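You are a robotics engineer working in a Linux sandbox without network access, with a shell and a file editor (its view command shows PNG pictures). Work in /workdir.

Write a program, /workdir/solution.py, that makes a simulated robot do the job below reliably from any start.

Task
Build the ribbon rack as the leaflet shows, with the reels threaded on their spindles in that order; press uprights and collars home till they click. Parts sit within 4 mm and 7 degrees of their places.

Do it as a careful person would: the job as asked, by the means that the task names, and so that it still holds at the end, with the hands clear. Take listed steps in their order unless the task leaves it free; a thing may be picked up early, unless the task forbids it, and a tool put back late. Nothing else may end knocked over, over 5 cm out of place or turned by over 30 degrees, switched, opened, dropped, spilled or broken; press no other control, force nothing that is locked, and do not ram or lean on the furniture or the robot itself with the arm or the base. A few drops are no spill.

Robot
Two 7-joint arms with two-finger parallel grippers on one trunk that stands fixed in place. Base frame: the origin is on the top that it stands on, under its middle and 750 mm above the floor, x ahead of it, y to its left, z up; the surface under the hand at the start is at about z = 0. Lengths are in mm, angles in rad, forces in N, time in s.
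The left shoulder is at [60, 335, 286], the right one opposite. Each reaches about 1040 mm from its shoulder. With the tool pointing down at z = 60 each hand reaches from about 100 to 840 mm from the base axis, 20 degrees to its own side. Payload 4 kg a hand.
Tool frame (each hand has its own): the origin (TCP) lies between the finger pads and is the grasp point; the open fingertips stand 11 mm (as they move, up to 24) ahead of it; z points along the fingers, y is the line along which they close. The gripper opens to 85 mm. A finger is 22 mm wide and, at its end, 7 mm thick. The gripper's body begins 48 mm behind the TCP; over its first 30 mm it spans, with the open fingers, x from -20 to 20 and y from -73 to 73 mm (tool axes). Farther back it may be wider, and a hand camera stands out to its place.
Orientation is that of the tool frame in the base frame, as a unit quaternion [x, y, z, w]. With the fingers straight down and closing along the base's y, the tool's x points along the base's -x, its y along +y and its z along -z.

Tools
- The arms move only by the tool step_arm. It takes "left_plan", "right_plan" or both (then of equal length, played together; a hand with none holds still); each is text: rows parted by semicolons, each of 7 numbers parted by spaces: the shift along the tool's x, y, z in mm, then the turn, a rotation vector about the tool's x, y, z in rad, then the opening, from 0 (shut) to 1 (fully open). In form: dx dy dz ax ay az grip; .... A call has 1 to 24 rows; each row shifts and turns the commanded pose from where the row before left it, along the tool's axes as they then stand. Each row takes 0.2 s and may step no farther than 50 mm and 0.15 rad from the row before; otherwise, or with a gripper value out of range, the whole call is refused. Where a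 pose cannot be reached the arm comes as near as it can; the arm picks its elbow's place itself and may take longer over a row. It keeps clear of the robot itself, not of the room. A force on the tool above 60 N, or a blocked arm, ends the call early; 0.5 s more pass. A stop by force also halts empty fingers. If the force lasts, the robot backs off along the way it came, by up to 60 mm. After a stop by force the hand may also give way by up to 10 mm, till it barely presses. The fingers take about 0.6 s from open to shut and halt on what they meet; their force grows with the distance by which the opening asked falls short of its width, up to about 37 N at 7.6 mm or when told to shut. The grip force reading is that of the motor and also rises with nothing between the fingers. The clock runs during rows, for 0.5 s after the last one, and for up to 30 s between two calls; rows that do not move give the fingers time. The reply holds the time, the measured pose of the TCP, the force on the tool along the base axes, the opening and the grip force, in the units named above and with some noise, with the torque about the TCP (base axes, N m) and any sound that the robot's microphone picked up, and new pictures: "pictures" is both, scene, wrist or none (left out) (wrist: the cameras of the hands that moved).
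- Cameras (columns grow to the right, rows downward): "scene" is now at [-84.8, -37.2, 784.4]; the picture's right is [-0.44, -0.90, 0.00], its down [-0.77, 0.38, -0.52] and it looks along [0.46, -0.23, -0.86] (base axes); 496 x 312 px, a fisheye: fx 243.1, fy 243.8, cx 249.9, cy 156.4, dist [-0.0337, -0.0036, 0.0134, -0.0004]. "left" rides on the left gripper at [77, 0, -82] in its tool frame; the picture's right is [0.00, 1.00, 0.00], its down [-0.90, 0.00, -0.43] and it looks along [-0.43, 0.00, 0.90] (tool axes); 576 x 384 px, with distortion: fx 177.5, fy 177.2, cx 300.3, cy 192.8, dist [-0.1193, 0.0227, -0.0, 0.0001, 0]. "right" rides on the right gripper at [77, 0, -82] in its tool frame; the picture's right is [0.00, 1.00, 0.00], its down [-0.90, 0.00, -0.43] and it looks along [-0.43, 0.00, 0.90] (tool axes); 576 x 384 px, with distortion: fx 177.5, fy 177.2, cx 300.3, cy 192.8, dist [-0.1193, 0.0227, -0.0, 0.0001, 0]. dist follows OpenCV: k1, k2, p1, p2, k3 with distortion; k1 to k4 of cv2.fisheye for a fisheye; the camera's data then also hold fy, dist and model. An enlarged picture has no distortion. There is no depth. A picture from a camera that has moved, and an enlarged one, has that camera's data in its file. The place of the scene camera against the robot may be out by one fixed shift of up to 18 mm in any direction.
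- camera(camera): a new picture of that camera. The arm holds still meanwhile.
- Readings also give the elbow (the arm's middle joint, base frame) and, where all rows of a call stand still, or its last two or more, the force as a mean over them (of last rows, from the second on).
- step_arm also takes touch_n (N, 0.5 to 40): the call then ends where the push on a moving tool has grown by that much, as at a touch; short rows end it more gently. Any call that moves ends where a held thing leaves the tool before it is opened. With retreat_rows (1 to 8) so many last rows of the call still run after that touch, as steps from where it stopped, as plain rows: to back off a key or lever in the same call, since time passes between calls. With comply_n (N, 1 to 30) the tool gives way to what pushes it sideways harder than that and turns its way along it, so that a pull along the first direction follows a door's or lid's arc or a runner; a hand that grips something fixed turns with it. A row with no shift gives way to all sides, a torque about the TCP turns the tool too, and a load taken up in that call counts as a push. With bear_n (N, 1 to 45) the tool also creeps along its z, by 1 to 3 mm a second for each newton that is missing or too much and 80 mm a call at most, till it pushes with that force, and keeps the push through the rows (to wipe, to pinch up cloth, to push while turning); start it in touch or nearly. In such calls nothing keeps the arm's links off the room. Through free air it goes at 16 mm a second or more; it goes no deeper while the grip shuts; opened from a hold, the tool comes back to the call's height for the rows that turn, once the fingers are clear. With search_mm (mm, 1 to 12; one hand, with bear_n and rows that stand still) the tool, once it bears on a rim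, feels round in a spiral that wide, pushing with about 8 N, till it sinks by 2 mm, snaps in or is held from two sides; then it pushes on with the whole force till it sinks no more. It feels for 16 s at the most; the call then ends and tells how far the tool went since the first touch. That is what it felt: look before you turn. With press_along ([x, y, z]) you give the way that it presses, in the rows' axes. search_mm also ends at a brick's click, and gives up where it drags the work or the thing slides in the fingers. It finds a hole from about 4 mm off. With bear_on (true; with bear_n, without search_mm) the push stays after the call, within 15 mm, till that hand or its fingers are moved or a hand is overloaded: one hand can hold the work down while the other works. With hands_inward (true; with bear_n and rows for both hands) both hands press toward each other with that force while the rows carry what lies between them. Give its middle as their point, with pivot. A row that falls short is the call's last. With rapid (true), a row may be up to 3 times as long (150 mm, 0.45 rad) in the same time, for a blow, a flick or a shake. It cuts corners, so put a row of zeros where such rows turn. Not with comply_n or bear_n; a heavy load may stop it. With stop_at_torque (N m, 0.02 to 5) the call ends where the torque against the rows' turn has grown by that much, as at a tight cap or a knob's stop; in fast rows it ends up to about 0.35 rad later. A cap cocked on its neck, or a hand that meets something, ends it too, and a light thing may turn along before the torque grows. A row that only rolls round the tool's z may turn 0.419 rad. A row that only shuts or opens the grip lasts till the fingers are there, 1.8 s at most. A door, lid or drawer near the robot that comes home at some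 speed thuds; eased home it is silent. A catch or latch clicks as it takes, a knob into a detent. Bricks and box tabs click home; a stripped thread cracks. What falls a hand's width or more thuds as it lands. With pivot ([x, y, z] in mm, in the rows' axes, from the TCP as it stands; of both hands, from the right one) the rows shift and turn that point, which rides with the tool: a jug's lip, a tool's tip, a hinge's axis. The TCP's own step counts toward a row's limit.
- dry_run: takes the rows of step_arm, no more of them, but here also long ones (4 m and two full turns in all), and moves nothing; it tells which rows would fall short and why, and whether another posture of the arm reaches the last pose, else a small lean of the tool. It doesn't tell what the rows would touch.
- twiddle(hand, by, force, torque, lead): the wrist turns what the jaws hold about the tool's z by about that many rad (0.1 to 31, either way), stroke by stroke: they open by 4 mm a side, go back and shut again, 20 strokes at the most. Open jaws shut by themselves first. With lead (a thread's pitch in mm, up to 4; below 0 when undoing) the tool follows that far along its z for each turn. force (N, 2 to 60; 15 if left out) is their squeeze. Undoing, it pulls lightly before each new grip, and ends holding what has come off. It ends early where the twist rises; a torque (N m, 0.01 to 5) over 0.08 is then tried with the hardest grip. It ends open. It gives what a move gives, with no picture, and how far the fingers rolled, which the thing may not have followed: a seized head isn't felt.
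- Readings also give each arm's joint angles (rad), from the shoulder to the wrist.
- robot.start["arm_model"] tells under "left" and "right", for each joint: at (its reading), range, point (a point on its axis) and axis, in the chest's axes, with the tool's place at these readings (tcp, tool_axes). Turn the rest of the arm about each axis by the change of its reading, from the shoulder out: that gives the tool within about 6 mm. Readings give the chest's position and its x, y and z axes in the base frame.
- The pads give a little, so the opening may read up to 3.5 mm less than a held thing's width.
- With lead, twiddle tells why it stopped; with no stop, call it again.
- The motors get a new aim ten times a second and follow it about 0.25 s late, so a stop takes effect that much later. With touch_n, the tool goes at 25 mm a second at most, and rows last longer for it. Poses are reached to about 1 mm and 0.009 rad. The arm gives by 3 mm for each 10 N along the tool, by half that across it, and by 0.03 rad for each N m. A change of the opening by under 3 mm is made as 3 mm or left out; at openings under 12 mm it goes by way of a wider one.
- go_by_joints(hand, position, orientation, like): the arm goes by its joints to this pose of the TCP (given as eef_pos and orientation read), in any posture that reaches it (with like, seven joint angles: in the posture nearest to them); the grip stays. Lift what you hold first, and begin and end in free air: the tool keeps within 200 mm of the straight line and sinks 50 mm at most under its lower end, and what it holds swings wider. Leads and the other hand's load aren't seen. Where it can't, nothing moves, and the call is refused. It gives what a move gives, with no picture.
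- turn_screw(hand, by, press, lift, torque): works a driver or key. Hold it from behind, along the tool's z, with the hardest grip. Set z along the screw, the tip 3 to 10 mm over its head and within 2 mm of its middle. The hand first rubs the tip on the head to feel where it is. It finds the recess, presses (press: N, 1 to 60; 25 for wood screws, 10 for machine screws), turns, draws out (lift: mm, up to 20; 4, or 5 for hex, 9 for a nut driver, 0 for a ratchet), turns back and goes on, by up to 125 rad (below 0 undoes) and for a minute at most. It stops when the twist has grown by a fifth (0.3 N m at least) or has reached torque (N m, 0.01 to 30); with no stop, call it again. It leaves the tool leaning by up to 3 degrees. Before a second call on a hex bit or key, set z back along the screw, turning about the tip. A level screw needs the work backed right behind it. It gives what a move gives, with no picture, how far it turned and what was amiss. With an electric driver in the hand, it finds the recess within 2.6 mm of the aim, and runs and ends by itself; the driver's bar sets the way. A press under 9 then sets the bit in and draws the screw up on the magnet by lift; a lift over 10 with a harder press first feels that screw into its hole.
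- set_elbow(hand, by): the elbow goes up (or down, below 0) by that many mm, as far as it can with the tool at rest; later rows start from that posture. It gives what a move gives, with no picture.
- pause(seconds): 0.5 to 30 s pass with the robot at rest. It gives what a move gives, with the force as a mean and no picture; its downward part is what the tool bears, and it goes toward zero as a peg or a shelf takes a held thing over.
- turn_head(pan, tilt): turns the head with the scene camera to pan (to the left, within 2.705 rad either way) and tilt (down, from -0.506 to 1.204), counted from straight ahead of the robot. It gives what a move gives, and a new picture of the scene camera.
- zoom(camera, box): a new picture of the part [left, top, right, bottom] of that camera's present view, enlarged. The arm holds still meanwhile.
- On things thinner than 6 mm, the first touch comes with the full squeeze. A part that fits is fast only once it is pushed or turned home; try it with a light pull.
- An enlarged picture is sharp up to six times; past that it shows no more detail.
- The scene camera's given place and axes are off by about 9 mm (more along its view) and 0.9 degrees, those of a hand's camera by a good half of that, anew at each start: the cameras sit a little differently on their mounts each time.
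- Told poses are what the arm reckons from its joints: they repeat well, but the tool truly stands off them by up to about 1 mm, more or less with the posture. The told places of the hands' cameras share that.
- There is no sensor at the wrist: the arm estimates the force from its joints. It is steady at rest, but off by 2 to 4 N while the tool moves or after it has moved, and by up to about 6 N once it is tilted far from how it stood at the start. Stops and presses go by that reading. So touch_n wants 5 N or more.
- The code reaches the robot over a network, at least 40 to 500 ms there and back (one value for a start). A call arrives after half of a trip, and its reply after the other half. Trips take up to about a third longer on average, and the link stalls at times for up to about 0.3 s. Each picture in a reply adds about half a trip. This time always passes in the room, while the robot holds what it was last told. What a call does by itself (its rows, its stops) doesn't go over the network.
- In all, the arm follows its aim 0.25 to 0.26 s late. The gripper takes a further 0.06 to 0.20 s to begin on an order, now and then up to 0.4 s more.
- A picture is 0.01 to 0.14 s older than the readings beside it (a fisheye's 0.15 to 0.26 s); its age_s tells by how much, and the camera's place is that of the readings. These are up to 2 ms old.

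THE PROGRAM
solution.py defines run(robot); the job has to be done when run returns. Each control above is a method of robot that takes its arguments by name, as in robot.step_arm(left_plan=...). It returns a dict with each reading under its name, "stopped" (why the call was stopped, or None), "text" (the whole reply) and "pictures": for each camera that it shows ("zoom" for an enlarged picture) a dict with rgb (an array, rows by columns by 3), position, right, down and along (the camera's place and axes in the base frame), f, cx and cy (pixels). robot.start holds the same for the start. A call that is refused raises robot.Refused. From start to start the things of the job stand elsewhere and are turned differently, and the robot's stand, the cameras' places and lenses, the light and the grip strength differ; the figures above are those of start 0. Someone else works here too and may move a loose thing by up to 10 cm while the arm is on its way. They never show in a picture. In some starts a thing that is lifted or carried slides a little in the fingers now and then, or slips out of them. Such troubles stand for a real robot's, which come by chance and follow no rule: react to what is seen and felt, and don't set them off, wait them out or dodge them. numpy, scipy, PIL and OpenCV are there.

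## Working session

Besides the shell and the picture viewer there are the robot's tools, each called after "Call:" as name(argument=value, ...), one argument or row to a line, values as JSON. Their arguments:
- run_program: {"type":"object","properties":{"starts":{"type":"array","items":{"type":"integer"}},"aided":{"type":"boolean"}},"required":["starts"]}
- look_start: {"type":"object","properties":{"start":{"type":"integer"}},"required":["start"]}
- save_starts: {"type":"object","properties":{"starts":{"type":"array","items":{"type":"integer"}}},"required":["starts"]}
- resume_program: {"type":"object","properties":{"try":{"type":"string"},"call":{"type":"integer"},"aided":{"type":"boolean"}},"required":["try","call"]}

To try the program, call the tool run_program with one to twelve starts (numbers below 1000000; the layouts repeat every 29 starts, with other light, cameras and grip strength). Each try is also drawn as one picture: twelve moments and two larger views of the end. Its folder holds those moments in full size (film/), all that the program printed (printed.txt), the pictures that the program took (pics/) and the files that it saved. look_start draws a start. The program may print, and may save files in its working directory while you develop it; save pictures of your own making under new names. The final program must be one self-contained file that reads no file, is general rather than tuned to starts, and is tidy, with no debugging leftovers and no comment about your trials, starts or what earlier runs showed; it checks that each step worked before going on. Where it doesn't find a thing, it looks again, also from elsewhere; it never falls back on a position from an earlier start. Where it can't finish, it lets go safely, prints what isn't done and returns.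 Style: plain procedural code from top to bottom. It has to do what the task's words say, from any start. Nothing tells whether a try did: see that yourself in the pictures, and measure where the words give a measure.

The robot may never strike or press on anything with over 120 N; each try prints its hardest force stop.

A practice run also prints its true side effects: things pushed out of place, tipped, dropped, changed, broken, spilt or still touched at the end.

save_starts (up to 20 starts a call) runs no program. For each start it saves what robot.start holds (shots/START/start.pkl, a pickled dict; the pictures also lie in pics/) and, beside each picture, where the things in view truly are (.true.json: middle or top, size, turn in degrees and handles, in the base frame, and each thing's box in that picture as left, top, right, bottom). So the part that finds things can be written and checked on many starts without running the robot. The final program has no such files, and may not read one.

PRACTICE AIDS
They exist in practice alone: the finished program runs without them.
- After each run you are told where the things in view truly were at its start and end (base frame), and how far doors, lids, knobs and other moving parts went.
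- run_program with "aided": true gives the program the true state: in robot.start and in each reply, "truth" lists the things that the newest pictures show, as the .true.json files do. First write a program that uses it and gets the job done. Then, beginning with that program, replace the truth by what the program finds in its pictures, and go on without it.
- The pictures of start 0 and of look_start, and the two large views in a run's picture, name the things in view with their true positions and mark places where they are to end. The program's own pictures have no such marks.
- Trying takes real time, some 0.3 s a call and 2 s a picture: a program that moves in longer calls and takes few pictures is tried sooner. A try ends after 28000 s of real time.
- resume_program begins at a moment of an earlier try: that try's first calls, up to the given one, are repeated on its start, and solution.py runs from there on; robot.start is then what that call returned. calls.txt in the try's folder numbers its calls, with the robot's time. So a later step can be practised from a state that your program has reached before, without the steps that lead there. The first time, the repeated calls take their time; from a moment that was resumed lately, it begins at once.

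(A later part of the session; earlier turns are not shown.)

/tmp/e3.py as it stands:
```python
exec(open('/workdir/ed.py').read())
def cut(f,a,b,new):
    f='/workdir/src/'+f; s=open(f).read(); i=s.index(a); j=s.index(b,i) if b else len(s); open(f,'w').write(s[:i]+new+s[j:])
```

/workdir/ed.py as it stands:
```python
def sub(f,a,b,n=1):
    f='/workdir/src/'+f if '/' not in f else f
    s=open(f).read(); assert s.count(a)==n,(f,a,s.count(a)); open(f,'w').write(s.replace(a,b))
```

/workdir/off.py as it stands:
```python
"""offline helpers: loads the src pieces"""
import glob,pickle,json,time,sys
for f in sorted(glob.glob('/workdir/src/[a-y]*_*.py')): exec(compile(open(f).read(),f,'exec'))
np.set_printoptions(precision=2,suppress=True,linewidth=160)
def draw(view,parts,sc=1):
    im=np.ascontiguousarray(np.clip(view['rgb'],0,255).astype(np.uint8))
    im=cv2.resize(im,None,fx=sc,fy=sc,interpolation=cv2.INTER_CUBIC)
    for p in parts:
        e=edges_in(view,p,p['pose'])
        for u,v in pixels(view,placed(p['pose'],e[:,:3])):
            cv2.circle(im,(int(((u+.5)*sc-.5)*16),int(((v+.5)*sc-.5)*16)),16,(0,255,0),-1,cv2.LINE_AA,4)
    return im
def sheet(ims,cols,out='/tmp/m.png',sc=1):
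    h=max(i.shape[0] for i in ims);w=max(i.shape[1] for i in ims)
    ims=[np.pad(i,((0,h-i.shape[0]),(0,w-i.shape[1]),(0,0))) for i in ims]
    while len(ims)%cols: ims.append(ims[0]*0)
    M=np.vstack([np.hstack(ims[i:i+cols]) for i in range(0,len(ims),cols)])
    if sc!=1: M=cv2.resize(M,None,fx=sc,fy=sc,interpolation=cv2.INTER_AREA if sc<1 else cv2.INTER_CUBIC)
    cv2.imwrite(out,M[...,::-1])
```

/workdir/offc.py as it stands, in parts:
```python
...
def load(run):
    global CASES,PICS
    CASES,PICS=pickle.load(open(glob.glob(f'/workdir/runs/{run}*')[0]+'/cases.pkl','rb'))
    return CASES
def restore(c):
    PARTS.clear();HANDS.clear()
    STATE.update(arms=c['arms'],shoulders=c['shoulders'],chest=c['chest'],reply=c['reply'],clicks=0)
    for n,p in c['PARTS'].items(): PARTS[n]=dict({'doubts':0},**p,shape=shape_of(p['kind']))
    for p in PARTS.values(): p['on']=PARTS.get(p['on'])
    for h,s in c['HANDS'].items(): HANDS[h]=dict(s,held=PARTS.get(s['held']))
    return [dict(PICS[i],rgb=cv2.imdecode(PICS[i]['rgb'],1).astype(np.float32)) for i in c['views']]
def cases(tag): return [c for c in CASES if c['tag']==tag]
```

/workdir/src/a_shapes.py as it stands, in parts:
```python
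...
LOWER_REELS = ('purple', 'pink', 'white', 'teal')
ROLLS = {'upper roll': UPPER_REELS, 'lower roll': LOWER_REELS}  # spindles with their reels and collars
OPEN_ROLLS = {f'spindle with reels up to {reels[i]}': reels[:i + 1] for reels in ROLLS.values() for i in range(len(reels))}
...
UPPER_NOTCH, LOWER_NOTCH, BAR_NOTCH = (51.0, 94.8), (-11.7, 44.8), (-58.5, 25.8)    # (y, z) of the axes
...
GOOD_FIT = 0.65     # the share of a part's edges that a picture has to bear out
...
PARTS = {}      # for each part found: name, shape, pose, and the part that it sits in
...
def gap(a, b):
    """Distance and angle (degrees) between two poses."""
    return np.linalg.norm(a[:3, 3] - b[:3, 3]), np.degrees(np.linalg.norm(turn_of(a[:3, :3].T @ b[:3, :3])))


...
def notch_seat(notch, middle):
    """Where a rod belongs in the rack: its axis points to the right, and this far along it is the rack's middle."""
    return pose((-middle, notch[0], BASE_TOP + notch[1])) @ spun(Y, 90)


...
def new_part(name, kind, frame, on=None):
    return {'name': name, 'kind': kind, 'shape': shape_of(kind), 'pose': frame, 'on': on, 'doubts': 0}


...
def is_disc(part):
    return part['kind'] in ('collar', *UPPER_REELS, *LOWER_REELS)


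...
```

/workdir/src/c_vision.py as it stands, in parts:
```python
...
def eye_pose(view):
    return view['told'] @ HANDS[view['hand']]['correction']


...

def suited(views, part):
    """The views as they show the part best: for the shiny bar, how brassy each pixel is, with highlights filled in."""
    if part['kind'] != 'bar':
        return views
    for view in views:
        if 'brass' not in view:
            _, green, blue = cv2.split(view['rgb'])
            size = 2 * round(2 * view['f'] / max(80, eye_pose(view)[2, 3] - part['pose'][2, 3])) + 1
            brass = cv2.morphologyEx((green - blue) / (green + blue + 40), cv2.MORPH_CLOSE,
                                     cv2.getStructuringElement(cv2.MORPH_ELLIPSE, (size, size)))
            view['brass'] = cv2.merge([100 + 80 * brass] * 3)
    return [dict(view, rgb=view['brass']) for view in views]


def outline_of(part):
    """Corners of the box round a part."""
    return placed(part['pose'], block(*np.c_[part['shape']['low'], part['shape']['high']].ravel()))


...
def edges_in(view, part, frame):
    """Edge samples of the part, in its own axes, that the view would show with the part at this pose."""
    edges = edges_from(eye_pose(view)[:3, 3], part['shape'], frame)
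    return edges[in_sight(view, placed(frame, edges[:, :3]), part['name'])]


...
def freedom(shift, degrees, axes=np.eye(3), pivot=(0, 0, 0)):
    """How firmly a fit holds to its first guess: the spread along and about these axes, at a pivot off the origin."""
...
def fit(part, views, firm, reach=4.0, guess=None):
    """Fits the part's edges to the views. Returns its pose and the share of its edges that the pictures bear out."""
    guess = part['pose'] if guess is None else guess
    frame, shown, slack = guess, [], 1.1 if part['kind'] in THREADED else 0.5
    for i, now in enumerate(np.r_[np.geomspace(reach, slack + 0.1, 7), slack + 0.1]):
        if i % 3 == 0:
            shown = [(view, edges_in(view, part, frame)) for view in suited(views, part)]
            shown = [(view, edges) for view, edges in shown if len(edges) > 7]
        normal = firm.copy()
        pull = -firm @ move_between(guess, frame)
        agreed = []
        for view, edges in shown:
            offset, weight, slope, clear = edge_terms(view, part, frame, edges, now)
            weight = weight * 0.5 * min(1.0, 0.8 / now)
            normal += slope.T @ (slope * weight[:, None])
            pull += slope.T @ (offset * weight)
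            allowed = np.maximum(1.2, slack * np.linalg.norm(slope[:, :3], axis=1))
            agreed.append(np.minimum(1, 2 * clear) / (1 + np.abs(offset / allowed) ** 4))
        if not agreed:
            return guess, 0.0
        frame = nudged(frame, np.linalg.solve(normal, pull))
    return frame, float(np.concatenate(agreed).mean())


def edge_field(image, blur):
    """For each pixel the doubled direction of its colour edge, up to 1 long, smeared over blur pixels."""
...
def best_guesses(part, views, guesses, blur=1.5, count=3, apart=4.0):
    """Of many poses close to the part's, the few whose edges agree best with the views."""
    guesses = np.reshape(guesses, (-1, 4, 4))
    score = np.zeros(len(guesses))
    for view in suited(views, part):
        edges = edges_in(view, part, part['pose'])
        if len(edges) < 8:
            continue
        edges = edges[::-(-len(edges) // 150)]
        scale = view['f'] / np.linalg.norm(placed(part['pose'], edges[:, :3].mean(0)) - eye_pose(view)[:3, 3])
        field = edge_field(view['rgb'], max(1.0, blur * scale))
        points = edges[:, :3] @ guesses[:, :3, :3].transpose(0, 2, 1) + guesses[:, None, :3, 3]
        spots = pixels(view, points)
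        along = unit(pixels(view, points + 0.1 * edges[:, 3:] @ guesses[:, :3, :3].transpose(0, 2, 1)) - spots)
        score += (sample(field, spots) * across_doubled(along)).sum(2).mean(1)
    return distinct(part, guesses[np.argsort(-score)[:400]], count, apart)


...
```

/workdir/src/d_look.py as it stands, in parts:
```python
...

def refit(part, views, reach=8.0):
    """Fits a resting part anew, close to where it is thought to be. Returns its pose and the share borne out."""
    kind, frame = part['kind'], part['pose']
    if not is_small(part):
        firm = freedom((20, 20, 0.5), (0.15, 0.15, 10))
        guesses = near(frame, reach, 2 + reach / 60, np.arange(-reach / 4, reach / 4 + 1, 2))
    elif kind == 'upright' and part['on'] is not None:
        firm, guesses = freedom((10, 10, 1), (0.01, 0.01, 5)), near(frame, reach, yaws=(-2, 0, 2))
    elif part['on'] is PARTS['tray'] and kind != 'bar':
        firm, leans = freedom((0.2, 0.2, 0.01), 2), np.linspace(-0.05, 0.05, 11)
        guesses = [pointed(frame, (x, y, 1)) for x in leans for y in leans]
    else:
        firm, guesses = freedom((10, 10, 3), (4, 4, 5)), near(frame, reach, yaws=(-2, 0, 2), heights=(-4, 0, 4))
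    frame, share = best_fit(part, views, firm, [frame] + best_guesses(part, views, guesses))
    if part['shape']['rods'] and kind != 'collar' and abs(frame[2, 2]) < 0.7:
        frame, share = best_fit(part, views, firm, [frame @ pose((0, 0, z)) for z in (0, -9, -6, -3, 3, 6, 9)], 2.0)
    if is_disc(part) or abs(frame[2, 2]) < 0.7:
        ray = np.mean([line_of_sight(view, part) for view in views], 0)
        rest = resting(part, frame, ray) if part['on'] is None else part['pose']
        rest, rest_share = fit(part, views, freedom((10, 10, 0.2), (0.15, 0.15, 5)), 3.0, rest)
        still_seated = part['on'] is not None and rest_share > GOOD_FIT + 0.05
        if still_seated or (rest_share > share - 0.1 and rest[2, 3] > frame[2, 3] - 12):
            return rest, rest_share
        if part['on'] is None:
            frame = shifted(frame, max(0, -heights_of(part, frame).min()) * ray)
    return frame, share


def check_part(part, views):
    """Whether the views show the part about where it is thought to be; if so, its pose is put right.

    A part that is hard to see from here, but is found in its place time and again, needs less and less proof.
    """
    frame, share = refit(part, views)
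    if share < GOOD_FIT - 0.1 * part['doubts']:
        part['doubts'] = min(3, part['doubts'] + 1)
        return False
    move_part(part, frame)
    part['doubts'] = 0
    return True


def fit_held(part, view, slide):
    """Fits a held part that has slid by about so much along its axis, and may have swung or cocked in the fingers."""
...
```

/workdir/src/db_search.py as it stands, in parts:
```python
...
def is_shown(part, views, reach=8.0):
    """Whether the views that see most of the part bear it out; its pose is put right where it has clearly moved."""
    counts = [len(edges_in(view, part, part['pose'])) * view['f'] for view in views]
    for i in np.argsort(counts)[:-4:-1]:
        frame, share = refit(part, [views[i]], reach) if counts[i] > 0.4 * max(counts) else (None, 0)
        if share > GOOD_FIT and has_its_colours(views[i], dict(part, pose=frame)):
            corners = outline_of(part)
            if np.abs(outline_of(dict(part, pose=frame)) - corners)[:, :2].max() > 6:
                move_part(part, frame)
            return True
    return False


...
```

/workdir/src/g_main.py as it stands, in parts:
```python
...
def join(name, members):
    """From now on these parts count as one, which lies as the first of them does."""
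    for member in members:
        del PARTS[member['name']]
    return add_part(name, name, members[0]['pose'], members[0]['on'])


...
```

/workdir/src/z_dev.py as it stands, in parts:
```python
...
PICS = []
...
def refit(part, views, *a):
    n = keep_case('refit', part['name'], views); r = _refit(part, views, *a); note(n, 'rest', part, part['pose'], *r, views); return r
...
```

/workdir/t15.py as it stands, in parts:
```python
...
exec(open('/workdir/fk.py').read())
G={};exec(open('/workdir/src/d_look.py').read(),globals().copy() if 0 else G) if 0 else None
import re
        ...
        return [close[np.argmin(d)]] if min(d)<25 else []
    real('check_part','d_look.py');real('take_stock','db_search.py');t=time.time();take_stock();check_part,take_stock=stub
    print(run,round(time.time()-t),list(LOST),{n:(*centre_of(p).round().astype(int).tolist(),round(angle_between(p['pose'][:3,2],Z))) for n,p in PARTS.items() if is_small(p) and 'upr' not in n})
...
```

```bash
cd /workdir && cat src/f_steps.py
```

```text
# ---------------------------------------------------------------- taking and putting

def place_on(on, seat, way, entered, aside=0, click=False):
    """A seat in another part, the way to it, and from how far above the seat on a part counts as being in."""
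    return {'on': on, 'seat': seat, 'way': way, 'entered': entered, 'aside': aside, 'click': click, 'clicks': STATE['clicks']}


def free_place(frame):
    return dict(place_on(PARTS['tray'], inverse(PARTS['tray']['pose']) @ frame, [(0, 0, LIFT)], LIFT), free=True)


def free_places(part):
    """Some places on the bench where the part can rest in a handy way: the roomiest and nearest first.

    An upright is stood on its back edge, from where it can be taken by its faces.
    """
    middle, width, places = middle_of(part['shape']), grip_width(part), []
    if part['kind'] == 'upright':
        lying, grip, width = spun(X, -90), pose((0, 18, 66)) @ spun(X, 30) @ downward(90), 12
    elif is_disc(part):
        lying, grip = pose(), round_grip(part, 0, 0, 0)
    else:
        tilt, pitch = (95, -55) if part['kind'] == 'spindle' else (90, -90)
        lying, grip = spun(Y, tilt), round_grip(part, middle[2], pitch, 0)
    lying = lying @ pose(-middle)
    lying = shifted(lying, (MAT_TOP + 1 - placed(lying, part['shape']['skin'])[:, 2].min()) * Z)
    hole = (PARTS['tray']['pose'] @ stand_seats()[0])[:3, 3]
    for x, y, yaw in product(range(-390, 360, 25), range(-110, 101, 25), range(0, 360, 45)):
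        frame = bench_axes() @ pose((x, y, 0)) @ spun(Z, yaw) @ lying
        cost = min(awkwardness(hand, backed(frame @ grip, 70)) for hand in HANDS)
        if cost < 4 and distance_to(dict(part, pose=frame), [hole], 60) > 55:
            room = clearance([shifted(frame @ grip, 8 * Z)], width + SPARE_OPENING, (part['shape'], inverse(grip)), [part['name']], 30)
            if room > 10:
                corners = outline_of(dict(part, pose=frame))
                step = np.ptp(ground_under(corners + 8 * np.sign(corners - corners.mean(0))))
                places.append((np.hypot(*(frame[:2, 3] - (centre_of(part)[:2] + hole[:2]) / 2)) / 15 + cost + min(step, 8) - room, frame))
    return [free_place(frame) for _, frame in sorted(places, key=lambda place: place[0])[:60:3]]


def approach(part, place, hands):
    """Brings an open hand close to the part, and measures where that lies. Returns the hand and its grip."""
    for _ in range(3):
        hand, grip = choose_grip(part, place, hands)
        planned = part['pose'] @ grip
        park(other_hand(hand))
        set_opening(hand, opening_for(part, planned)[0])
        if not travel(hand, backed(planned, 70)):
            raise Trouble(f"there is no way to the {part['name']}")
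        views = [snap_part(hand, part)]
        if part['on'] is PARTS['tray']:
            check_part(part['on'], views)
        if not check_part(part, views):
            raise Trouble(f"the {part['name']} is not where it was")
        distance, angle = gap(planned, part['pose'] @ grip)
        if distance < 4 and angle < 4:
            break
    return hand, grip


def pick_up(part, place, hands):
    """Takes the part so that it can go to its place. Returns the hand."""
    hand, grip = approach(part, place, hands)
    tool, opening = backed(part['pose'] @ grip, -1.5 if part.pop('missed', False) else 0), opening_now(hand)
    go_straight(hand, backed(tool, 35))
    left = feel_to(hand, tool)
    if left > 5:
        go_straight(hand, backed(tool, 70))
        raise Trouble(f"something is in the way of the {part['name']}")
    if left > 1:
        tool = backed(tool, left + 0.5)
        go_straight(hand, tool)
    set_opening(hand, 0)
    if not grips(hand, part):
        part['missed'] = True
        set_opening(hand, opening)
        go_straight(hand, backed(tool, 70))
        raise Trouble(f"the fingers missed the {part['name']}")
    HANDS[hand]['held'] = part
    seats = [] if part['on'] is None else [(part['on'], inverse(part['on']['pose']) @ part['pose'])]
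    seats += [] if 'free' in place else [(place['on'], place['seat'])]
    part.update(hand=hand, in_hand=inverse(tool) @ part['pose'], on=None, taken_from=(part['pose'], part['on']), seats=seats)
    go_straight(hand, shifted(tool, LIFT * Z), 6)
    return hand


def let_go(hand, on):
    part = HANDS[hand]['held']
    set_opening(hand, grip_width(part) + TIGHT_OPENING)
    HANDS[hand]['held'] = None
    release(part, on)


def carry_to(hand, place):
    """Carries the held part to the entry of its place. Returns the tool's pose with the part home, or None."""
    part, width = HANDS[hand]['held'], grip_width(HANDS[hand]['held'])
    ways = ways_to_put(hand, part, part['in_hand'], place)
    for _, tool in sorted(ways, key=lambda way: way[0] + gap(HANDS[hand]['aim'], way[1])[1] / 90):
        if can_carry(hand, reading(hand, 'joint angles'), HANDS[hand]['aim'], tool, place, width, load_of(hand)):
            travel(hand, lookout_for(tool, place))
            return tool
    return None


def line_up(hand, place):
    """Carries the held part to its place and measures both. Returns the tool's pose with the part home."""
    part = HANDS[hand]['held']
    for _ in range(3):
        tool = carry_to(hand, place)
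        if tool is None:
            raise Trouble(f"there is no way to carry the {part['name']}")
        seat = inverse(place['on']['pose']) @ tool @ part['in_hand']
        if not check_held(hand):
            raise Trouble(f"the {part['name']} lies badly in the fingers")
        if not check_part(place['on'], [snap_part(hand, place['on'])]):
            raise Trouble(f"the {place['on']['name']} is not where it was")
        measured = place['on']['pose'] @ seat @ inverse(part['in_hand'])
        if gap(measured, tool)[0] < 6 and gap(measured, tool)[1] < 4:
            break
    return measured


def short_of(hand, tool):
    return reading(hand, 'eef_pos')[2] - tool[2, 3]


def tap_for_hole(hand, tool, entered):
    """Gets the foot of the held spindle from the top of the stand into the hole. Returns whether it is in.

    A picture tells well in which direction the foot lies, and the top that it touches tells how far away.
    """
    state, part = HANDS[hand], HANDS[hand]['held']
    seat = tool @ part['in_hand']
    if not check_held(hand):
        return False
    sight = part['pose'][:3, 3] - (tool_pose(hand) @ state['mount'] @ state['correction'])[:3, 3]
    touching = shifted(part['pose'], sight * (seat[2, 3] + FLANGE_LOW - part['pose'][2, 3]) / sight[2])
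    tool = seat @ inverse(touching) @ tool_pose(hand)
    for offset in (0, 1.6, -1.6, 3.2, -3.2):
        goal = shifted(tool, offset * unit(sight * (1, 1, 0)))
        rise(hand, FLANGE_LOW + 4 - short_of(hand, goal))
        go_exactly(hand, shifted(goal, (FLANGE_LOW + 4) * Z))
        if feel_to(hand, goal, 10) < entered:
            return True
    return False


def circle_for_hole(hand, tool, entered):
    """Feels round in spirals for as long as the held part sinks. Returns whether it is in."""
    state, before = HANDS[hand], np.inf
    while entered < short_of(hand, tool) < before - 2:
        before = short_of(hand, tool)
        play(hand, [state['aim']] * 3, bear_n=9, search_mm=4, press_along=(-state['aim'][2, :3]).tolist())
        state['aim'] = shifted(tool_pose(hand), -max(0, reading(hand, 'wrist_force')[2]) / 2 * Z)
        feel_to(hand, shifted(state['aim'], -short_of(hand, tool) * Z), 9)
    return short_of(hand, tool) <= entered


def lower_into(hand, tool, place):
    """Lowers the held part into its place, and feels for the hole if it meets the rim. Returns whether it is in."""
    state, path, entered = HANDS[hand], way_in(tool, place), place['entered']
    go_exactly(hand, path[0])
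    play(hand, path[1:], touch_n=6)
    if short_of(hand, tool) > entered:
        play(hand, [frame for frame in path if frame[2, 3] < state['aim'][2, 3]] or path[-1:], touch_n=11)
    feel_for_hole = tap_for_hole if state['held']['kind'] == 'spindle' else circle_for_hole
    if short_of(hand, tool) <= entered or feel_for_hole(hand, tool, entered):
        return True
    rise(hand, 3)
    play(hand, [frame for frame in path[::-1] if short_of(hand, frame) < -2] or [state['aim']])
    return False


def press(hand, most):
    """Pushes down harder and harder, till it clicks or up to this force."""
    start, clicks = tool_pose(hand), STATE['clicks']
    aim = HANDS[hand]['aim']
    for _ in range(14):
        aim = shifted(aim, -np.clip((most + 2 - reading(hand, 'wrist_force')[2]) / 2, 1, 4) * Z)
        if play(hand, between(HANDS[hand]['aim'], aim, 2.5) + [aim]) or STATE['clicks'] > clicks:
            break
        if reading(hand, 'wrist_force')[2] > most or reading(hand, 'eef_pos')[2] < start[2, 3] - 10:
            break
    go_straight(hand, shifted(HANDS[hand]['aim'], (reading(hand, 'eef_pos')[2] - HANDS[hand]['aim'][2, 3]) * Z), 6)


def press_from_above(hand, part):
    """Presses a part home with the fingertips on top of it."""
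    if part['kind'] == 'upright':
        opening, spot = 0, pose((0, LOWER_NOTCH[0] - 1, 58))
    else:
        opening, spot = 12, pose((0, 0, 5))
    tool = pointed(pose(placed(part['pose'] @ spot, (0, 0, fingertip(opening))), HANDS[hand]['aim'][:3, :3]), -Z)
    rise(hand, 55 if part['kind'] == 'upright' else 30)
    set_opening(hand, opening)
    if travel(hand, shifted(tool, 25 * Z)):
        if feel_to(hand, shifted(tool, -3 * Z)) < 14:
            press(hand, 52)
        go_straight(hand, shifted(tool, 30 * Z))


def carry(part, place, hands):
    """Takes the part to its place and lets go of it there. Returns the hand."""
    hand = pick_up(part, place, hands)
    if not any(lower_into(hand, line_up(hand, place), place) for _ in range(3)):
        raise Trouble(f"the {part['name']} does not go in")
    if part['kind'] == 'upright' and STATE['clicks'] == place['clicks']:
        press(hand, 22)
    let_go(hand, place['on'])
    part['pose'] = place['on']['pose'] @ place['seat']
    play(hand, way_out(HANDS[hand]['aim'], place))
    if place['on']['kind'] in ('base', 'rack'):
        check_part(place['on'], [snap_part(hand, place['on'])])
    if not place['click'] and not (check_part(part, [snap_part(hand, part)]) and sits_in(part, place)):
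        lose(part)
        raise Trouble(f"the {part['name']} does not sit right")
    return hand


def put(part, place, hands):
    """Gets the part into its place, and makes sure by the click or by a look that it sits there."""
    if not (part['on'] is place['on'] if place['click'] else sits_in(part, place)):
        hands = [carry(part, place, hands)] * 2
    part['on'] = place['on']
    for hand in hands:
        if place['click'] and STATE['clicks'] == place['clicks']:
            park(other_hand(hand))
            press_from_above(hand, part)
    if place['click'] and STATE['clicks'] == place['clicks']:
        part['on'] = None
        raise Trouble(f"the {part['name']} did not click")
    return part


def sits_in(part, place):
    seat = place['on']['pose'] @ place['seat']
    askew = min(angle_between((part['pose'] @ spin)[:3, 2], seat[:3, 2]) for spin in spins_of(part, 360))
    return gap(part['pose'], seat)[0] < 5 and askew < 6


def set_down(hand):
    """Lowers the held part till it rests, lets go of it, and draws the hand away."""
    part = HANDS[hand]['held']
    skin = placed(part['pose'], part['shape']['skin'])
    goal = shifted(HANDS[hand]['aim'], -max(0, (skin[:, 2] - ground_under(skin)).min() + 2) * Z)
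    if feel_to(hand, goal) > 5:
        feel_to(hand, goal, 10)
    let_go(hand, None)
    part['pose'] = settled(part, Z)
    play(hand, between(HANDS[hand]['aim'], backed(HANDS[hand]['aim'], 70)))


def lay_down(hand, places):
    """Sets the held part down on the first of these places that it can get to, or else right below."""
    for place in places:
        if carry_to(hand, place) is not None:
            check_held(hand)
            carry_to(hand, place)
            break
    set_down(hand)


@contextmanager
def as_if_at(part, frame):
    """For planning: the part has this pose for the while."""
    real, part['pose'] = part['pose'], frame
    try:
        yield
    finally:
        part['pose'] = real


def cost_to_take(part):
    return min([cost + way[0] for cost, grip in grips_of(part) for hand in HANDS for way in ways_to_take(hand, part, grip)],
               default=np.inf)


def lay_aside(part, goal=None):
    """Lays the part on a free place of the bench; with a goal, on one from where it can get there."""
    places = free_places(part) if cost_to_take(part) < np.inf else []
    for place in places:
        with suppress(NoWay):
            if goal is not None:
                choose_grip(part, place, tuple(HANDS))
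                with as_if_at(part, place['on']['pose'] @ place['seat']):
                    choose_grip(part, goal, tuple(HANDS))
            return lay_down(pick_up(part, place, tuple(HANDS)), [place, *places])
    raise NoWay(f"there is no way to lay the {part['name']} aside")


def strokes(part):
    """Ways to roll or slide a lying part to where it can be taken: cost, hand, the tool's pose on it, and the move."""
    skin, axis, found = placed(part['pose'], part['shape']['skin']), part['pose'][:3, 2], []
    top = skin.mean(0) + (fingertip(0) + (grip_width(part) / 2 if part['shape']['rods'] else 6)) * Z
    across = np.degrees(np.arctan2(axis[1], axis[0])) + 90
    for bearing, length in product(range(0, 360, 180 if part['shape']['rods'] else 90), (14, 28)):
        move = placed(spun(Z, across + bearing), length * X)
        if all(distance_to(other, skin + move + Z) > 0 for other in PARTS.values() if other is not part):
            with as_if_at(part, shifted(part['pose'], move)):
                cost = cost_to_take(part) + length
            for hand, yaw in product(HANDS, range(0, 360, 90)):
                tool = shifted(downward(across + yaw), top)
                if clearance([tool, shifted(tool, move), shifted(tool, 2 * move)], 0, None, [part['name']]) > 2:
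                    found.append((cost + awkwardness(hand, tool) + yaw % 180 / 20, hand, tool, move))
    return sorted([stroke for stroke in found if stroke[0] < np.inf], key=lambda stroke: stroke[0])


def drag(part):
    """Draws a part that is hemmed in a little aside, with the shut fingertips on top of it."""
    gearing = {'upright': 1.0, 'bar': 1.5}.get(part['kind'], 1.9)      # what rolls goes less far than the hand
    for _, hand, tool, move in strokes(part):
        park(other_hand(hand))
        set_opening(hand, 0)
        if travel(hand, shifted(tool, LIFT * Z)):
            if 1 < feel_to(hand, shifted(tool, -6 * Z)) < 12:
                play(hand, between(HANDS[hand]['aim'], shifted(HANDS[hand]['aim'], gearing * move), 2.5), bear_n=8)
                HANDS[hand]['aim'], part['pose'] = tool_pose(hand), shifted(part['pose'], move)
            return rise(hand, 2 * LIFT)
    raise Trouble(f"the {part['name']} cannot be taken")


def make_way(part, goal):
    """Lays the part where it is easier to take; if it is hemmed in, a neighbour goes instead, or it is dragged."""
    skin = placed(part['pose'], part['shape']['skin'])
    loose = [other for other in PARTS.values()
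             if other is not part and other['on'] is None and is_small(other) and distance_to(other, skin, 40) < 30]
    for each in [part] + sorted(loose, key=lambda other: distance_to(other, skin, 40)):
        with suppress(NoWay):
            return lay_aside(each, goal if each is part else None)
    return drag(part)


def put_back(hand):
    """Gets rid of the held part: an upright goes back into its slot, anything else is laid down."""
    part = HANDS[hand]['held']
    frame, on = part['taken_from']
    place = dict(free_place(frame), entered=6)
    if part['kind'] == 'upright' and on is not None and carry_to(hand, place) is not None:
        check_held(hand)
        is_in = lower_into(hand, frame @ inverse(part['in_hand']), place)
        set_down(hand)
        part['on'] = on if is_in else None
    else:
        lay_down(hand, ([place] if on is None else []) + free_places(part))


def free_hands():
    """Sets down what the hands hold, and takes them up out of the work."""
    for hand, state in HANDS.items():
        for _ in range(2):
            try:
                if state['held'] is not None:
                    put_back(hand)
                rise(hand, 200 - state['aim'][2, 3])
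                break
            except Trouble as trouble:
                print(f'While clearing the hands: {trouble}.')


def attempt(step, *details):
    """Does the step, and takes stock anew whenever that goes wrong. Returns what the step returns."""
    for _ in range(6):
        try:
            return step(*details)
        except Trouble as trouble:
            print(f'Looking again: {trouble}.')
            free_hands()
            take_stock()
    return step(*details)


def fill(place, names, hands):
    """Puts one of these like parts in the place, making way for that if need be. Returns the part."""
    known = [PARTS[name] for name in names if name in PARTS]
    if not known:
        raise Trouble(f'the {names[0]} is not to be seen')
    seat = place['on']['pose'] @ place['seat']
    known = [part for part in known if part['on'] is place['on'] and gap(part['pose'], seat)[0] < 20] or known
    for _ in range(3):
        for part in known:
            with suppress(NoWay):
                return put(part, place, hands)
        make_way(known[0], place)
        for hand in HANDS:
            park(hand)
    return put(known[0], place, hands)
```

```bash
cd /workdir && cat t24.py offc.py ed.py; ls runs | tail -40 | tr '\n' ' '; ls runs/*/cases.pkl | tr '\n' ' '
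```

```text
"""all recorded bar fits: plain vs brass"""
exec(open('/workdir/offc.py').read())
import os
ims=[];_s=suited
def snap_part(hand,part,*a): return V[0]
for d in sorted(glob.glob('runs/019*/cases.pkl')+glob.glob('runs/02*/cases.pkl'))[int(sys.argv[1])::2]:
    run=d.split('/')[1];CASES,PICS=pickle.load(open(d,'rb'));out=[];n=0
    for k,c in enumerate(CASES):
        if c['name']=='bar' and 'bar' in c['PARTS'] and c['tag'] in('refit','held') and n<7:
            r=[];n+=1
            for suited in (lambda v,p:v,_s):
                V=restore(c);p=PARTS['bar']
                r.append(refit(p,V) if c['tag']=='refit' else fit_held(p,V[0],0))
            m=move_between(np.eye(4),inverse(r[0][0])@r[1][0])
            out.append(f"{k}{'H' if c['tag']=='held' else (c['PARTS']['bar']['on'] or 'L')[0].upper()} {r[0][1]:.2f}>{r[1][1]:.2f} ({np.hypot(*m[:2]):.1f},{m[2]:.0f})")
            if r[1][1]<0.75 or c['PARTS']['bar']['on']=='rack' and len(ims)<2:
                b=dict(V[0],rgb=(V[0]['brass']-100)*6);ims+=[draw(V[0],[]),draw(b,[dict(p,pose=r[1][0])])];cv2.putText(ims[-1],f'{run} {k} {r[1][1]:.2f}',(3,25),0,.8,(255,255,0),2)
    if out: print(run,' '.join(out),flush=True)
pickle.dump(ims,open(f'/tmp/bar{sys.argv[1]}.pkl','wb'))
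exec(open('/workdir/off.py').read())
def load(run):
    global CASES,PICS
    CASES,PICS=pickle.load(open(glob.glob(f'/workdir/runs/{run}*')[0]+'/cases.pkl','rb'))
    return CASES
def restore(c):
    PARTS.clear();HANDS.clear()
    STATE.update(arms=c['arms'],shoulders=c['shoulders'],chest=c['chest'],reply=c['reply'],clicks=0)
    for n,p in c['PARTS'].items(): PARTS[n]=dict({'doubts':0},**p,shape=shape_of(p['kind']))
    for p in PARTS.values(): p['on']=PARTS.get(p['on'])
    for h,s in c['HANDS'].items(): HANDS[h]=dict(s,held=PARTS.get(s['held']))
    return [dict(PICS[i],rgb=cv2.imdecode(PICS[i]['rgb'],1).astype(np.float32)) for i in c['views']]
def cases(tag): return [c for c in CASES if c['tag']==tag]
def sub(f,a,b,n=1):
    f='/workdir/src/'+f if '/' not in f else f
    s=open(f).read(); assert s.count(a)==n,(f,a,s.count(a)); open(f,'w').write(s.replace(a,b))
016_start6 017_start12 017_start14 017_start16 017_start18 017_start19 017_start3 017_start4 018_start11 018_start12 018_start18 018_start3 018_start4 018_start6 019_start1 019_start10 019_start13 019_start14 019_start2 019_start3 019_start5 019_start7 019_start8 019_start9 020_start0 020_start1 020_start10 020_start14 020_start2 020_start3 020_start4 020_start5 020_start8 020_start9 021_start0 021_start1 021_start10 021_start3 021_start4 021_start8 runs/016_start10/cases.pkl runs/016_start11/cases.pkl runs/016_start13/cases.pkl runs/016_start6/cases.pkl runs/017_start12/cases.pkl runs/017_start14/cases.pkl runs/017_start16/cases.pkl runs/017_start18/cases.pkl runs/017_start19/cases.pkl runs/017_start3/cases.pkl runs/017_start4/cases.pkl runs/018_start11/cases.pkl runs/018_start12/cases.pkl runs/018_start18/cases.pkl runs/018_start3/cases.pkl runs/018_start4/cases.pkl runs/019_start1/cases.pkl runs/019_start10/cases.pkl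 runs/019_start13/cases.pkl runs/019_start14/cases.pkl runs/019_start3/cases.pkl runs/019_start5/cases.pkl runs/019_start7/cases.pkl runs/019_start8/cases.pkl runs/019_start9/cases.pkl runs/020_start0/cases.pkl runs/020_start1/cases.pkl runs/020_start10/cases.pkl runs/020_start2/cases.pkl runs/020_start3/cases.pkl runs/020_start4/cases.pkl runs/020_start5/cases.pkl runs/020_start8/cases.pkl runs/021_start1/cases.pkl runs/021_start3/cases.pkl 
```

```bash
cd /workdir && cat > t25.py <<'E'
"""all recorded bar fits: plain vs brass vs both"""
exec(open('/workdir/offc.py').read())
_s=suited
def both(views,part):
    _s(views,part); return [dict(v,rgb=np.dstack([v['rgb'],100+(v['brass'][...,0]-100)*2.5])) for v in views]
rows=[]
for d in sorted(glob.glob('runs/019*/cases.pkl')+glob.glob('runs/02*/cases.pkl'))[int(sys.argv[1])::2]:
    run=d.split('/')[1];CASES,PICS=pickle.load(open(d,'rb'));out=[];n=0
    for k,c in enumerate(CASES):
        if c['name']=='bar' and 'bar' in c['PARTS'] and c['tag'] in('refit','held') and n<12:
            r=[];n+=1
            for suited in (lambda v,p:v,_s,both):
                V=restore(c);p=PARTS['bar']
                r.append(refit(p,V) if c['tag']=='refit' else fit_held(p,V[0],0))
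            dist=np.linalg.norm(eye_pose(V[0])[:3,3]-p['pose'][:3,3])
            kind='H' if c['tag']=='held' else (c['PARTS']['bar']['on'] or 'L')[0].upper()
            rows.append((run,k,kind,dist,[x[1] for x in r],[np.linalg.norm(x[0][:3,3]-p['pose'][:3,3]) for x in r]))
pickle.dump(rows,open(f'/tmp/bar{sys.argv[1]}.pkl','wb'))
E
(python3 t25.py 0 & python3 t25.py 1; wait); python3 - <<'E'
import pickle,numpy as np
np.set_printoptions(precision=2,suppress=True,linewidth=200)
R=pickle.load(open('/tmp/bar0.pkl','rb'))+pickle.load(open('/tmp/bar1.pkl','rb'))
for kind in 'HTLR':
  for far in (0,1):
    r=[x for x in R if x[2]==kind and (x[3]>340)==far]
    if r:
      s=np.array([x[4] for x in r]);d=np.array([x[5] for x in r])
      print(kind,far,len(r),'mean',s.mean(0),'min',s.min(0),'n<.65',(s<.65).sum(0),'n<.7',(s<.7).sum(0),'shift',d.mean(0),d.max(0))
E
```

```text
H 0 10 mean [0.88 0.68 0.87] min [0.8  0.6  0.79] n<.65 [0 4 0] n<.7 [0 6 0] shift [1.9  6.52 2.1 ] [ 4.78 16.88  4.89]
T 0 2 mean [0.84 0.78 0.87] min [0.82 0.77 0.87] n<.65 [0 0 0] n<.7 [0 0 0] shift [0.96 1.21 1.02] [1.26 1.55 1.3 ]
T 1 4 mean [0.68 0.77 0.74] min [0.58 0.71 0.63] n<.65 [1 0 1] n<.7 [2 0 2] shift [2.27 1.82 5.34] [4.75 2.36 6.89]
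L 0 22 mean [0.75 0.7  0.78] min [0.36 0.07 0.36] n<.65 [4 3 3] n<.7 [5 6 5] shift [4.04 4.38 4.42] [16.45 14.53 17.11]
L 1 91 mean [0.75 0.78 0.74] min [0.49 0.34 0.53] n<.65 [14  7 19] n<.7 [30  9 37] shift [4.46 4.05 4.34] [30.36 28.33 30.54]
R 0 10 mean [0.79 0.74 0.81] min [0.66 0.68 0.7 ] n<.65 [0 0 0] n<.7 [1 1 1] shift [0.79 2.12 2.17] [ 1.31  9.94 14.85]
R 1 2 mean [0.8  0.81 0.83] min [0.79 0.81 0.82] n<.65 [0 0 0] n<.7 [0 0 0] shift [0.59 0.75 0.52] [1.03 0.81 0.91]
```

```bash
cd /workdir && cat > /tmp/p.py <<'E'
exec(open('/tmp/e3.py').read())
cut('c_vision.py','def suited(views, part):','def outline_of(part):','''def suited(view, part):
    """The view as it shows the part best: from afar, the shiny bar stands out by how brassy each pixel is."""
    distance = gap(eye_pose(view), part['pose'])[0]
    if part['kind'] != 'bar' or distance < 340:
        return view
    if 'brass' not in view:
        _, green, blue = cv2.split(view['rgb'])
        highlight = cv2.getStructuringElement(cv2.MORPH_ELLIPSE, (2 * round(2.2 * view['f'] / distance) + 1,) * 2)
        brass = cv2.morphologyEx((green - blue) / (green + blue + 40), cv2.MORPH_CLOSE, highlight)
        view['brass'] = cv2.merge([100 + 80 * brass] * 3)
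    return dict(view, rgb=view['brass'])


''')
sub('c_vision.py',"shown = [(view, edges_in(view, part, frame)) for view in suited(views, part)]","shown = [(suited(view, part), edges_in(view, part, frame)) for view in views]")
sub('c_vision.py',"    for view in suited(views, part):\n        edges = edges_in(view, part, part['pose'])","    for view in views:\n        edges = edges_in(view, part, part['pose'])")
sub('c_vision.py',"field = edge_field(view['rgb'], max(1.0, blur * scale))","field = edge_field(suited(view, part)['rgb'], max(1.0, blur * scale))")
sub('f_steps.py',"part['missed'] = True","part['missed'] = not is_disc(part)")
E
python3 /tmp/p.py; cat off.py; cat > t26.py <<'E'
"""seated bar: share with the seat empty / full"""
exec(open('/workdir/offc.py').read())
rows=[]
for d in sorted(glob.glob('runs/01[789]*/cases.pkl')+glob.glob('runs/02*/cases.pkl'))[int(sys.argv[1])::2]:
    run=d.split('/')[1];CASES,PICS=pickle.load(open(d,'rb'));out=[];n=0
    for k,c in enumerate(CASES):
        P=c['PARTS']
        if 'rack' in P and c['views'] and (c['tag']=='round' or c['name'] in('rack','lower roll','bar') and c['tag']=='refit'):
            full='bar' in P and P['bar']['on']=='rack'
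            if 'bar' not in P: continue
            try: V=restore(c)
            except Exception as e: break
            r=PARTS['rack'];p=new_part('bar' if full else 'x','bar',r['pose']@notch_seat(BAR_NOTCH,0),r)
            for v in V:
                ne=len(edges_in(v,p,p['pose']))
                if ne>50:
                    f,s=fit(p,[v],freedom((10, 10, 0.2), (0.15, 0.15, 5)),3.0)
                    f2,s2=fit(p,[v],freedom((1,1,0.2), (0.15, 0.15, .3)),2.0)
                    rows.append((run,k,full,gap(eye_pose(v),p['pose'])[0]>340,ne,s,gap(f,p['pose'])[0],s2))
pickle.dump(rows,open(f'/tmp/bar{sys.argv[1]}.pkl','wb'))
E
(python3 t26.py 0 & python3 t26.py 1; wait); python3 - <<'E'
import pickle,numpy as np
np.set_printoptions(precision=2,suppress=True,linewidth=200)
R=pickle.load(open('/tmp/bar0.pkl','rb'))+pickle.load(open('/tmp/bar1.pkl','rb'))
for full in (0,1):
  for far in (0,1):
    r=[x for x in R if x[2]==full and x[3]==far]
    if r:
      for j in (5,7):
        s=np.sort([x[j] for x in r]); print(full,far,len(r),s[:8] if full else s[-8:])
E
```

```text
"""offline helpers: loads the src pieces"""
import glob,pickle,json,time,sys
for f in sorted(glob.glob('/workdir/src/[a-y]*_*.py')): exec(compile(open(f).read(),f,'exec'))
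np.set_printoptions(precision=2,suppress=True,linewidth=160)
def draw(view,parts,sc=1):
    im=np.ascontiguousarray(np.clip(view['rgb'],0,255).astype(np.uint8))
    im=cv2.resize(im,None,fx=sc,fy=sc,interpolation=cv2.INTER_CUBIC)
    for p in parts:
        e=edges_in(view,p,p['pose'])
        for u,v in pixels(view,placed(p['pose'],e[:,:3])):
            cv2.circle(im,(int(((u+.5)*sc-.5)*16),int(((v+.5)*sc-.5)*16)),16,(0,255,0),-1,cv2.LINE_AA,4)
    return im
def sheet(ims,cols,out='/tmp/m.png',sc=1):
    h=max(i.shape[0] for i in ims);w=max(i.shape[1] for i in ims)
    ims=[np.pad(i,((0,h-i.shape[0]),(0,w-i.shape[1]),(0,0))) for i in ims]
    while len(ims)%cols: ims.append(ims[0]*0)
    M=np.vstack([np.hstack(ims[i:i+cols]) for i in range(0,len(ims),cols)])
    if sc!=1: M=cv2.resize(M,None,fx=sc,fy=sc,interpolation=cv2.INTER_AREA if sc<1 else cv2.INTER_CUBIC)
    cv2.imwrite(out,M[...,::-1])
0 0 56 [0.48 0.48 0.52 0.59 0.62 0.84 0.91 0.92]
0 0 56 [0.47 0.48 0.48 0.54 0.59 0.85 0.9  0.92]
0 1 525 [0.81 0.83 0.84 0.84 0.85 0.85 0.9  0.91]
0 1 525 [0.8  0.8  0.82 0.83 0.85 0.85 0.85 0.9 ]
1 0 12 [0.66 0.72 0.75 0.76 0.79 0.8  0.81 0.83]
1 0 12 [0.66 0.72 0.73 0.77 0.77 0.78 0.8  0.81]
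1 1 15 [0.59 0.63 0.75 0.81 0.81 0.81 0.82 0.82]
1 1 15 [0.5  0.57 0.66 0.72 0.79 0.79 0.79 0.82]
```

```bash
cd /workdir && python3 - <<'E'
import pickle,numpy as np
R=pickle.load(open('/tmp/bar0.pkl','rb'))+pickle.load(open('/tmp/bar1.pkl','rb'))
from collections import defaultdict
D=defaultdict(list)
for x in R:
    if not x[2] and x[5]>0.53: D[x[0]].append(f"{x[1]}{'F' if x[3] else 'c'}:{x[5]:.2f}/{x[4]}")
for k,v in D.items(): print(k,' '.join(v[:14]))
print([ (x[0],x[1],x[4],round(x[5],2)) for x in R if x[2] and x[5]<.74])
E
```

```text
020_start1 155c:0.59/70
020_start10 128F:0.63/122 128F:0.68/72 131F:0.63/122 132F:0.78/67 135F:0.75/76 135F:0.85/80 135F:0.83/80 135F:0.84/66 138F:0.85/80 139F:0.80/71 142c:0.84/85 143F:0.66/111 143F:0.65/137 146F:0.65/137
021_start1 179c:0.62/70
[('020_start0', 149, 134, 0.66), ('020_start10', 127, 146, 0.72), ('021_start1', 182, 121, 0.59), ('021_start1', 182, 63, 0.63)]
```

```bash
cd /workdir && cat > /tmp/p.py <<'E'
exec(open('/tmp/e3.py').read())
sub('d_look.py','def refit(part, views, reach=8.0):','''def proof_for(part):
    """The share of the part's edges that has to show; the shiny bar shows few against the wood that it sits in."""
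    return GOOD_FIT - 0.12 * (part['kind'] == 'bar' and part['on'] is not None)


def refit(part, views, reach=8.0):''')
sub('d_look.py',"rest_share > GOOD_FIT + 0.05","rest_share > proof_for(part) + 0.04")
sub('d_look.py',"if share < GOOD_FIT - 0.1 * part['doubts']:","if share < proof_for(part) - 0.1 * part['doubts']:")
sub('db_search.py',"if share > GOOD_FIT and has_its_colours","if share > proof_for(part) and has_its_colours")
E
python3 /tmp/p.py; cat lg.sh; ./lg.sh 021_start3 95 135 | cut -c1-230
```

```text
#!/bin/bash
# lg.sh run from to
cut -c1-330 runs/$1/log.txt | sed -e 's/ q\[[^]]*\]//' -e 's/the force on the tool changed by as much as was asked.*/TOUCH/' -e "s/, 'press_along.*}/}/" -e 's/step_arm //' -e 's/stopped in row/st/' -e 's/(\(left\|right\) hand)//' | awk -v a=$2 -v b=$3 '{n=$1; gsub(/\[/,"",n); if(n+0>=a && n+0<=b) print}'
  95 right 2r {'touch_n': 9} t197.7 p[513.0, -116.3, 93.2] e[ 0.4 -0.1  8.5] F[-0.7, -0.6, 1.6] w11.9 st 2 : TOUCH
  96 right 3r  t198.9 p[513.1, -116.2, 93.2] e[0.5 0.  4. ] F[-2.8, -1.8, 9.1] w11.9 
  97 right 3r  t200.1 p[513.1, -116.2, 93.2] e[0.5 0.  8. ] F[-4.9, -3.1, 16.7] w11.9 
  98 right 3r  t201.2 p[513.0, -116.3, 92.9] e[ 0.4 -0.1 11.4] F[-6.3, -4.1, 22.4] w11.9 
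  99 right 2r  t202.2 p[513.0, -116.3, 93.0] e[ 0.4 -0.1  0.1] F[-0.5, -0.2, 1.0] w11.9 
  100 right 3r  t203.7 p[513.0, -116.3, 92.9] e[ 0.4 -0.1  0. ] F[-0.7, -0.1, 1.1] w16.7 
  101 right 2r  t204.7 p[512.5, -116.9, 115.5] e[-0.1 -0.7  0.6] F[-1.5, 0.9, 1.3] w16.7 
[102 t204.7] fit 34 k37 c102 rest base 0.92 d[ 0.8 -1.9 -0.2] r[-0.   0.  -0.9] at [584.  -67.3   0.2]
  103 right 3r  t206.0 p[513.0, -116.4, 170.4] e[ 0.4 -0.2  0.5] F[-1.5, 1.2, 0.5] w16.7 
  104 right 3r  t207.3 p[513.1, -116.5, 169.3] e[ 0.5 -0.3 -0.6] F[-1.4, 1.2, 0.1] w0.0 
  105 right 5r  t209.1 p[522.4, -47.7, 130.9] e[ 2.7  0.8 -0. ] F[-0.6, 0.8, 2.1] w0.0 
  106 right 1r  t209.9 p[519.2, -49.0, 131.2] e[-0.5 -0.5  0.3] F[-0.4, 0.9, 1.2] w0.0 
  107 right 10r {'touch_n': 6.0} t212.0 p[519.6, -49.7, 115.9] e[-0.1 -1.2 13. ] F[0.3, 0.5, 2.9] w0.0 st 8 : TOUCH
  108 right 3r  t213.1 p[519.9, -49.7, 115.8] e[ 0.2 -1.2  3.9] F[-1.5, -0.8, 9.4] w0.0 
  109 right 3r  t214.3 p[520.6, -49.5, 115.9] e[ 0.9 -1.   8. ] F[-2.6, -1.7, 14.7] w0.0 
  110 right 3r  t215.4 p[522.0, -49.7, 116.1] e[ 2.3 -1.2 12.2] F[-3.9, -4.2, 21.1] w0.0 
  111 right 3r  t216.6 p[522.7, -50.0, 115.8] e[ 3.  -1.5 15.9] F[-4.4, -5.9, 27.5] w0.0 
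  112 right 3r  t217.7 p[523.6, -50.1, 115.8] e[ 3.9 -1.6 19.9] F[-4.6, -7.0, 33.6] w0.0 
  113 right 3r  t218.9 p[524.3, -50.1, 116.1] e[ 4.6 -1.6 24.2] F[-7.3, -9.0, 40.0] w0.0 
  114 right 3r  t220.0 p[524.3, -50.1, 116.0] e[ 4.6 -1.6 28.1] F[-9.6, -10.7, 46.8] w0.0 
  115 right 3r  t221.2 p[524.3, -50.1, 116.0] e[ 4.6 -1.6 31.7] F[-11.1, -12.0, 52.1] w0.0 
  116 right 6r  t222.9 p[519.2, -49.3, 116.1] e[-0.5 -0.8  0.1] F[0.6, 0.7, 1.9] w0.0 
  117 right 1r  t223.7 p[519.7, -49.5, 136.5] e[ 0.  -1.   0.6] F[-0.7, 1.3, 0.3] w0.0 
  118 right 3r  t224.8 p[519.2, -49.4, 191.3] e[-0.5 -0.9  0.4] F[-1.1, 0.4, 0.9] w0.0 
  119 right 3r  t226.0 p[519.1, -49.8, 191.1] e[-0.6 -1.3  0.2] F[-1.0, 1.0, 1.0] w0.0 
  120 right 3r  t227.1 p[518.7, -49.1, 130.0] e[-1.  -0.6 -0.9] F[0.2, -0.3, 2.6] w0.0 
  121 right 1r  t227.9 p[520.2, -48.3, 131.9] e[0.5 0.2 1. ] F[-0.3, 0.4, 0.8] w0.0 
  122 right 10r {'touch_n': 6.0} t230.0 p[520.5, -48.8, 116.1] e[ 0.8 -0.3 13.2] F[0.0, 0.6, 3.0] w0.0 st 8 : TOUCH
  123 right 3r  t231.2 p[520.7, -48.7, 116.0] e[ 1.  -0.2  3.9] F[-0.8, -1.2, 9.5] w0.0 
  124 right 3r  t232.3 p[522.2, -48.8, 116.0] e[ 2.5 -0.3  7.9] F[-2.5, -3.3, 14.4] w0.0 
  125 right 3r  t233.5 p[522.5, -48.9, 115.9] e[ 2.8 -0.4 11.8] F[-3.1, -4.9, 20.8] w0.0 
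  126 right 3r  t234.6 p[523.6, -49.4, 116.2] e[ 3.9 -0.9 16.1] F[-3.6, -5.7, 27.3] w0.0 
  127 right 3r  t235.8 p[524.0, -49.4, 116.2] e[ 4.3 -0.9 20.1] F[-4.5, -7.1, 33.9] w0.0 
  128 right 3r  t236.9 p[525.0, -49.5, 116.0] e[ 5.3 -1.  23.9] F[-5.4, -8.3, 41.3] w0.0 
  129 right 3r  t238.1 p[525.0, -49.5, 116.0] e[ 5.3 -1.  27.9] F[-7.5, -9.9, 48.0] w0.0 
  130 right 3r  t239.2 p[525.0, -49.5, 115.9] e[ 5.3 -1.  30.8] F[-9.1, -11.1, 53.2] w0.0 
  131 right 6r  t241.0 p[520.6, -48.4, 116.1] e[0.9 0.1 0.2] F[-1.4, 1.1, 2.9] w0.0 
  132 right 2r  t241.9 p[519.8, -48.7, 135.8] e[ 0.1 -0.2 -0.1] F[-0.7, 0.2, 1.0] w0.0 
[132 t241.9] TROUBLE the upright 1 did not click
  133 right 4r  t243.3 p[520.0, -49.5, 199.7] e[ 0.3 -1.  -0.3] F[0.1, 1.0, 0.1] w0.0 
  134 right 3r  t245.2 p[520.1, -49.4, 199.4] e[ 0.4 -0.9 -0.6] F[0.0, 0.8, 0.5] w85.3 
  135 right 13r  t248.4 p[495.1, -342.5, 342.7] e[-8.3 -1.8 -2.3] F[-0.9, -0.5, 0.5] w85.3 
```

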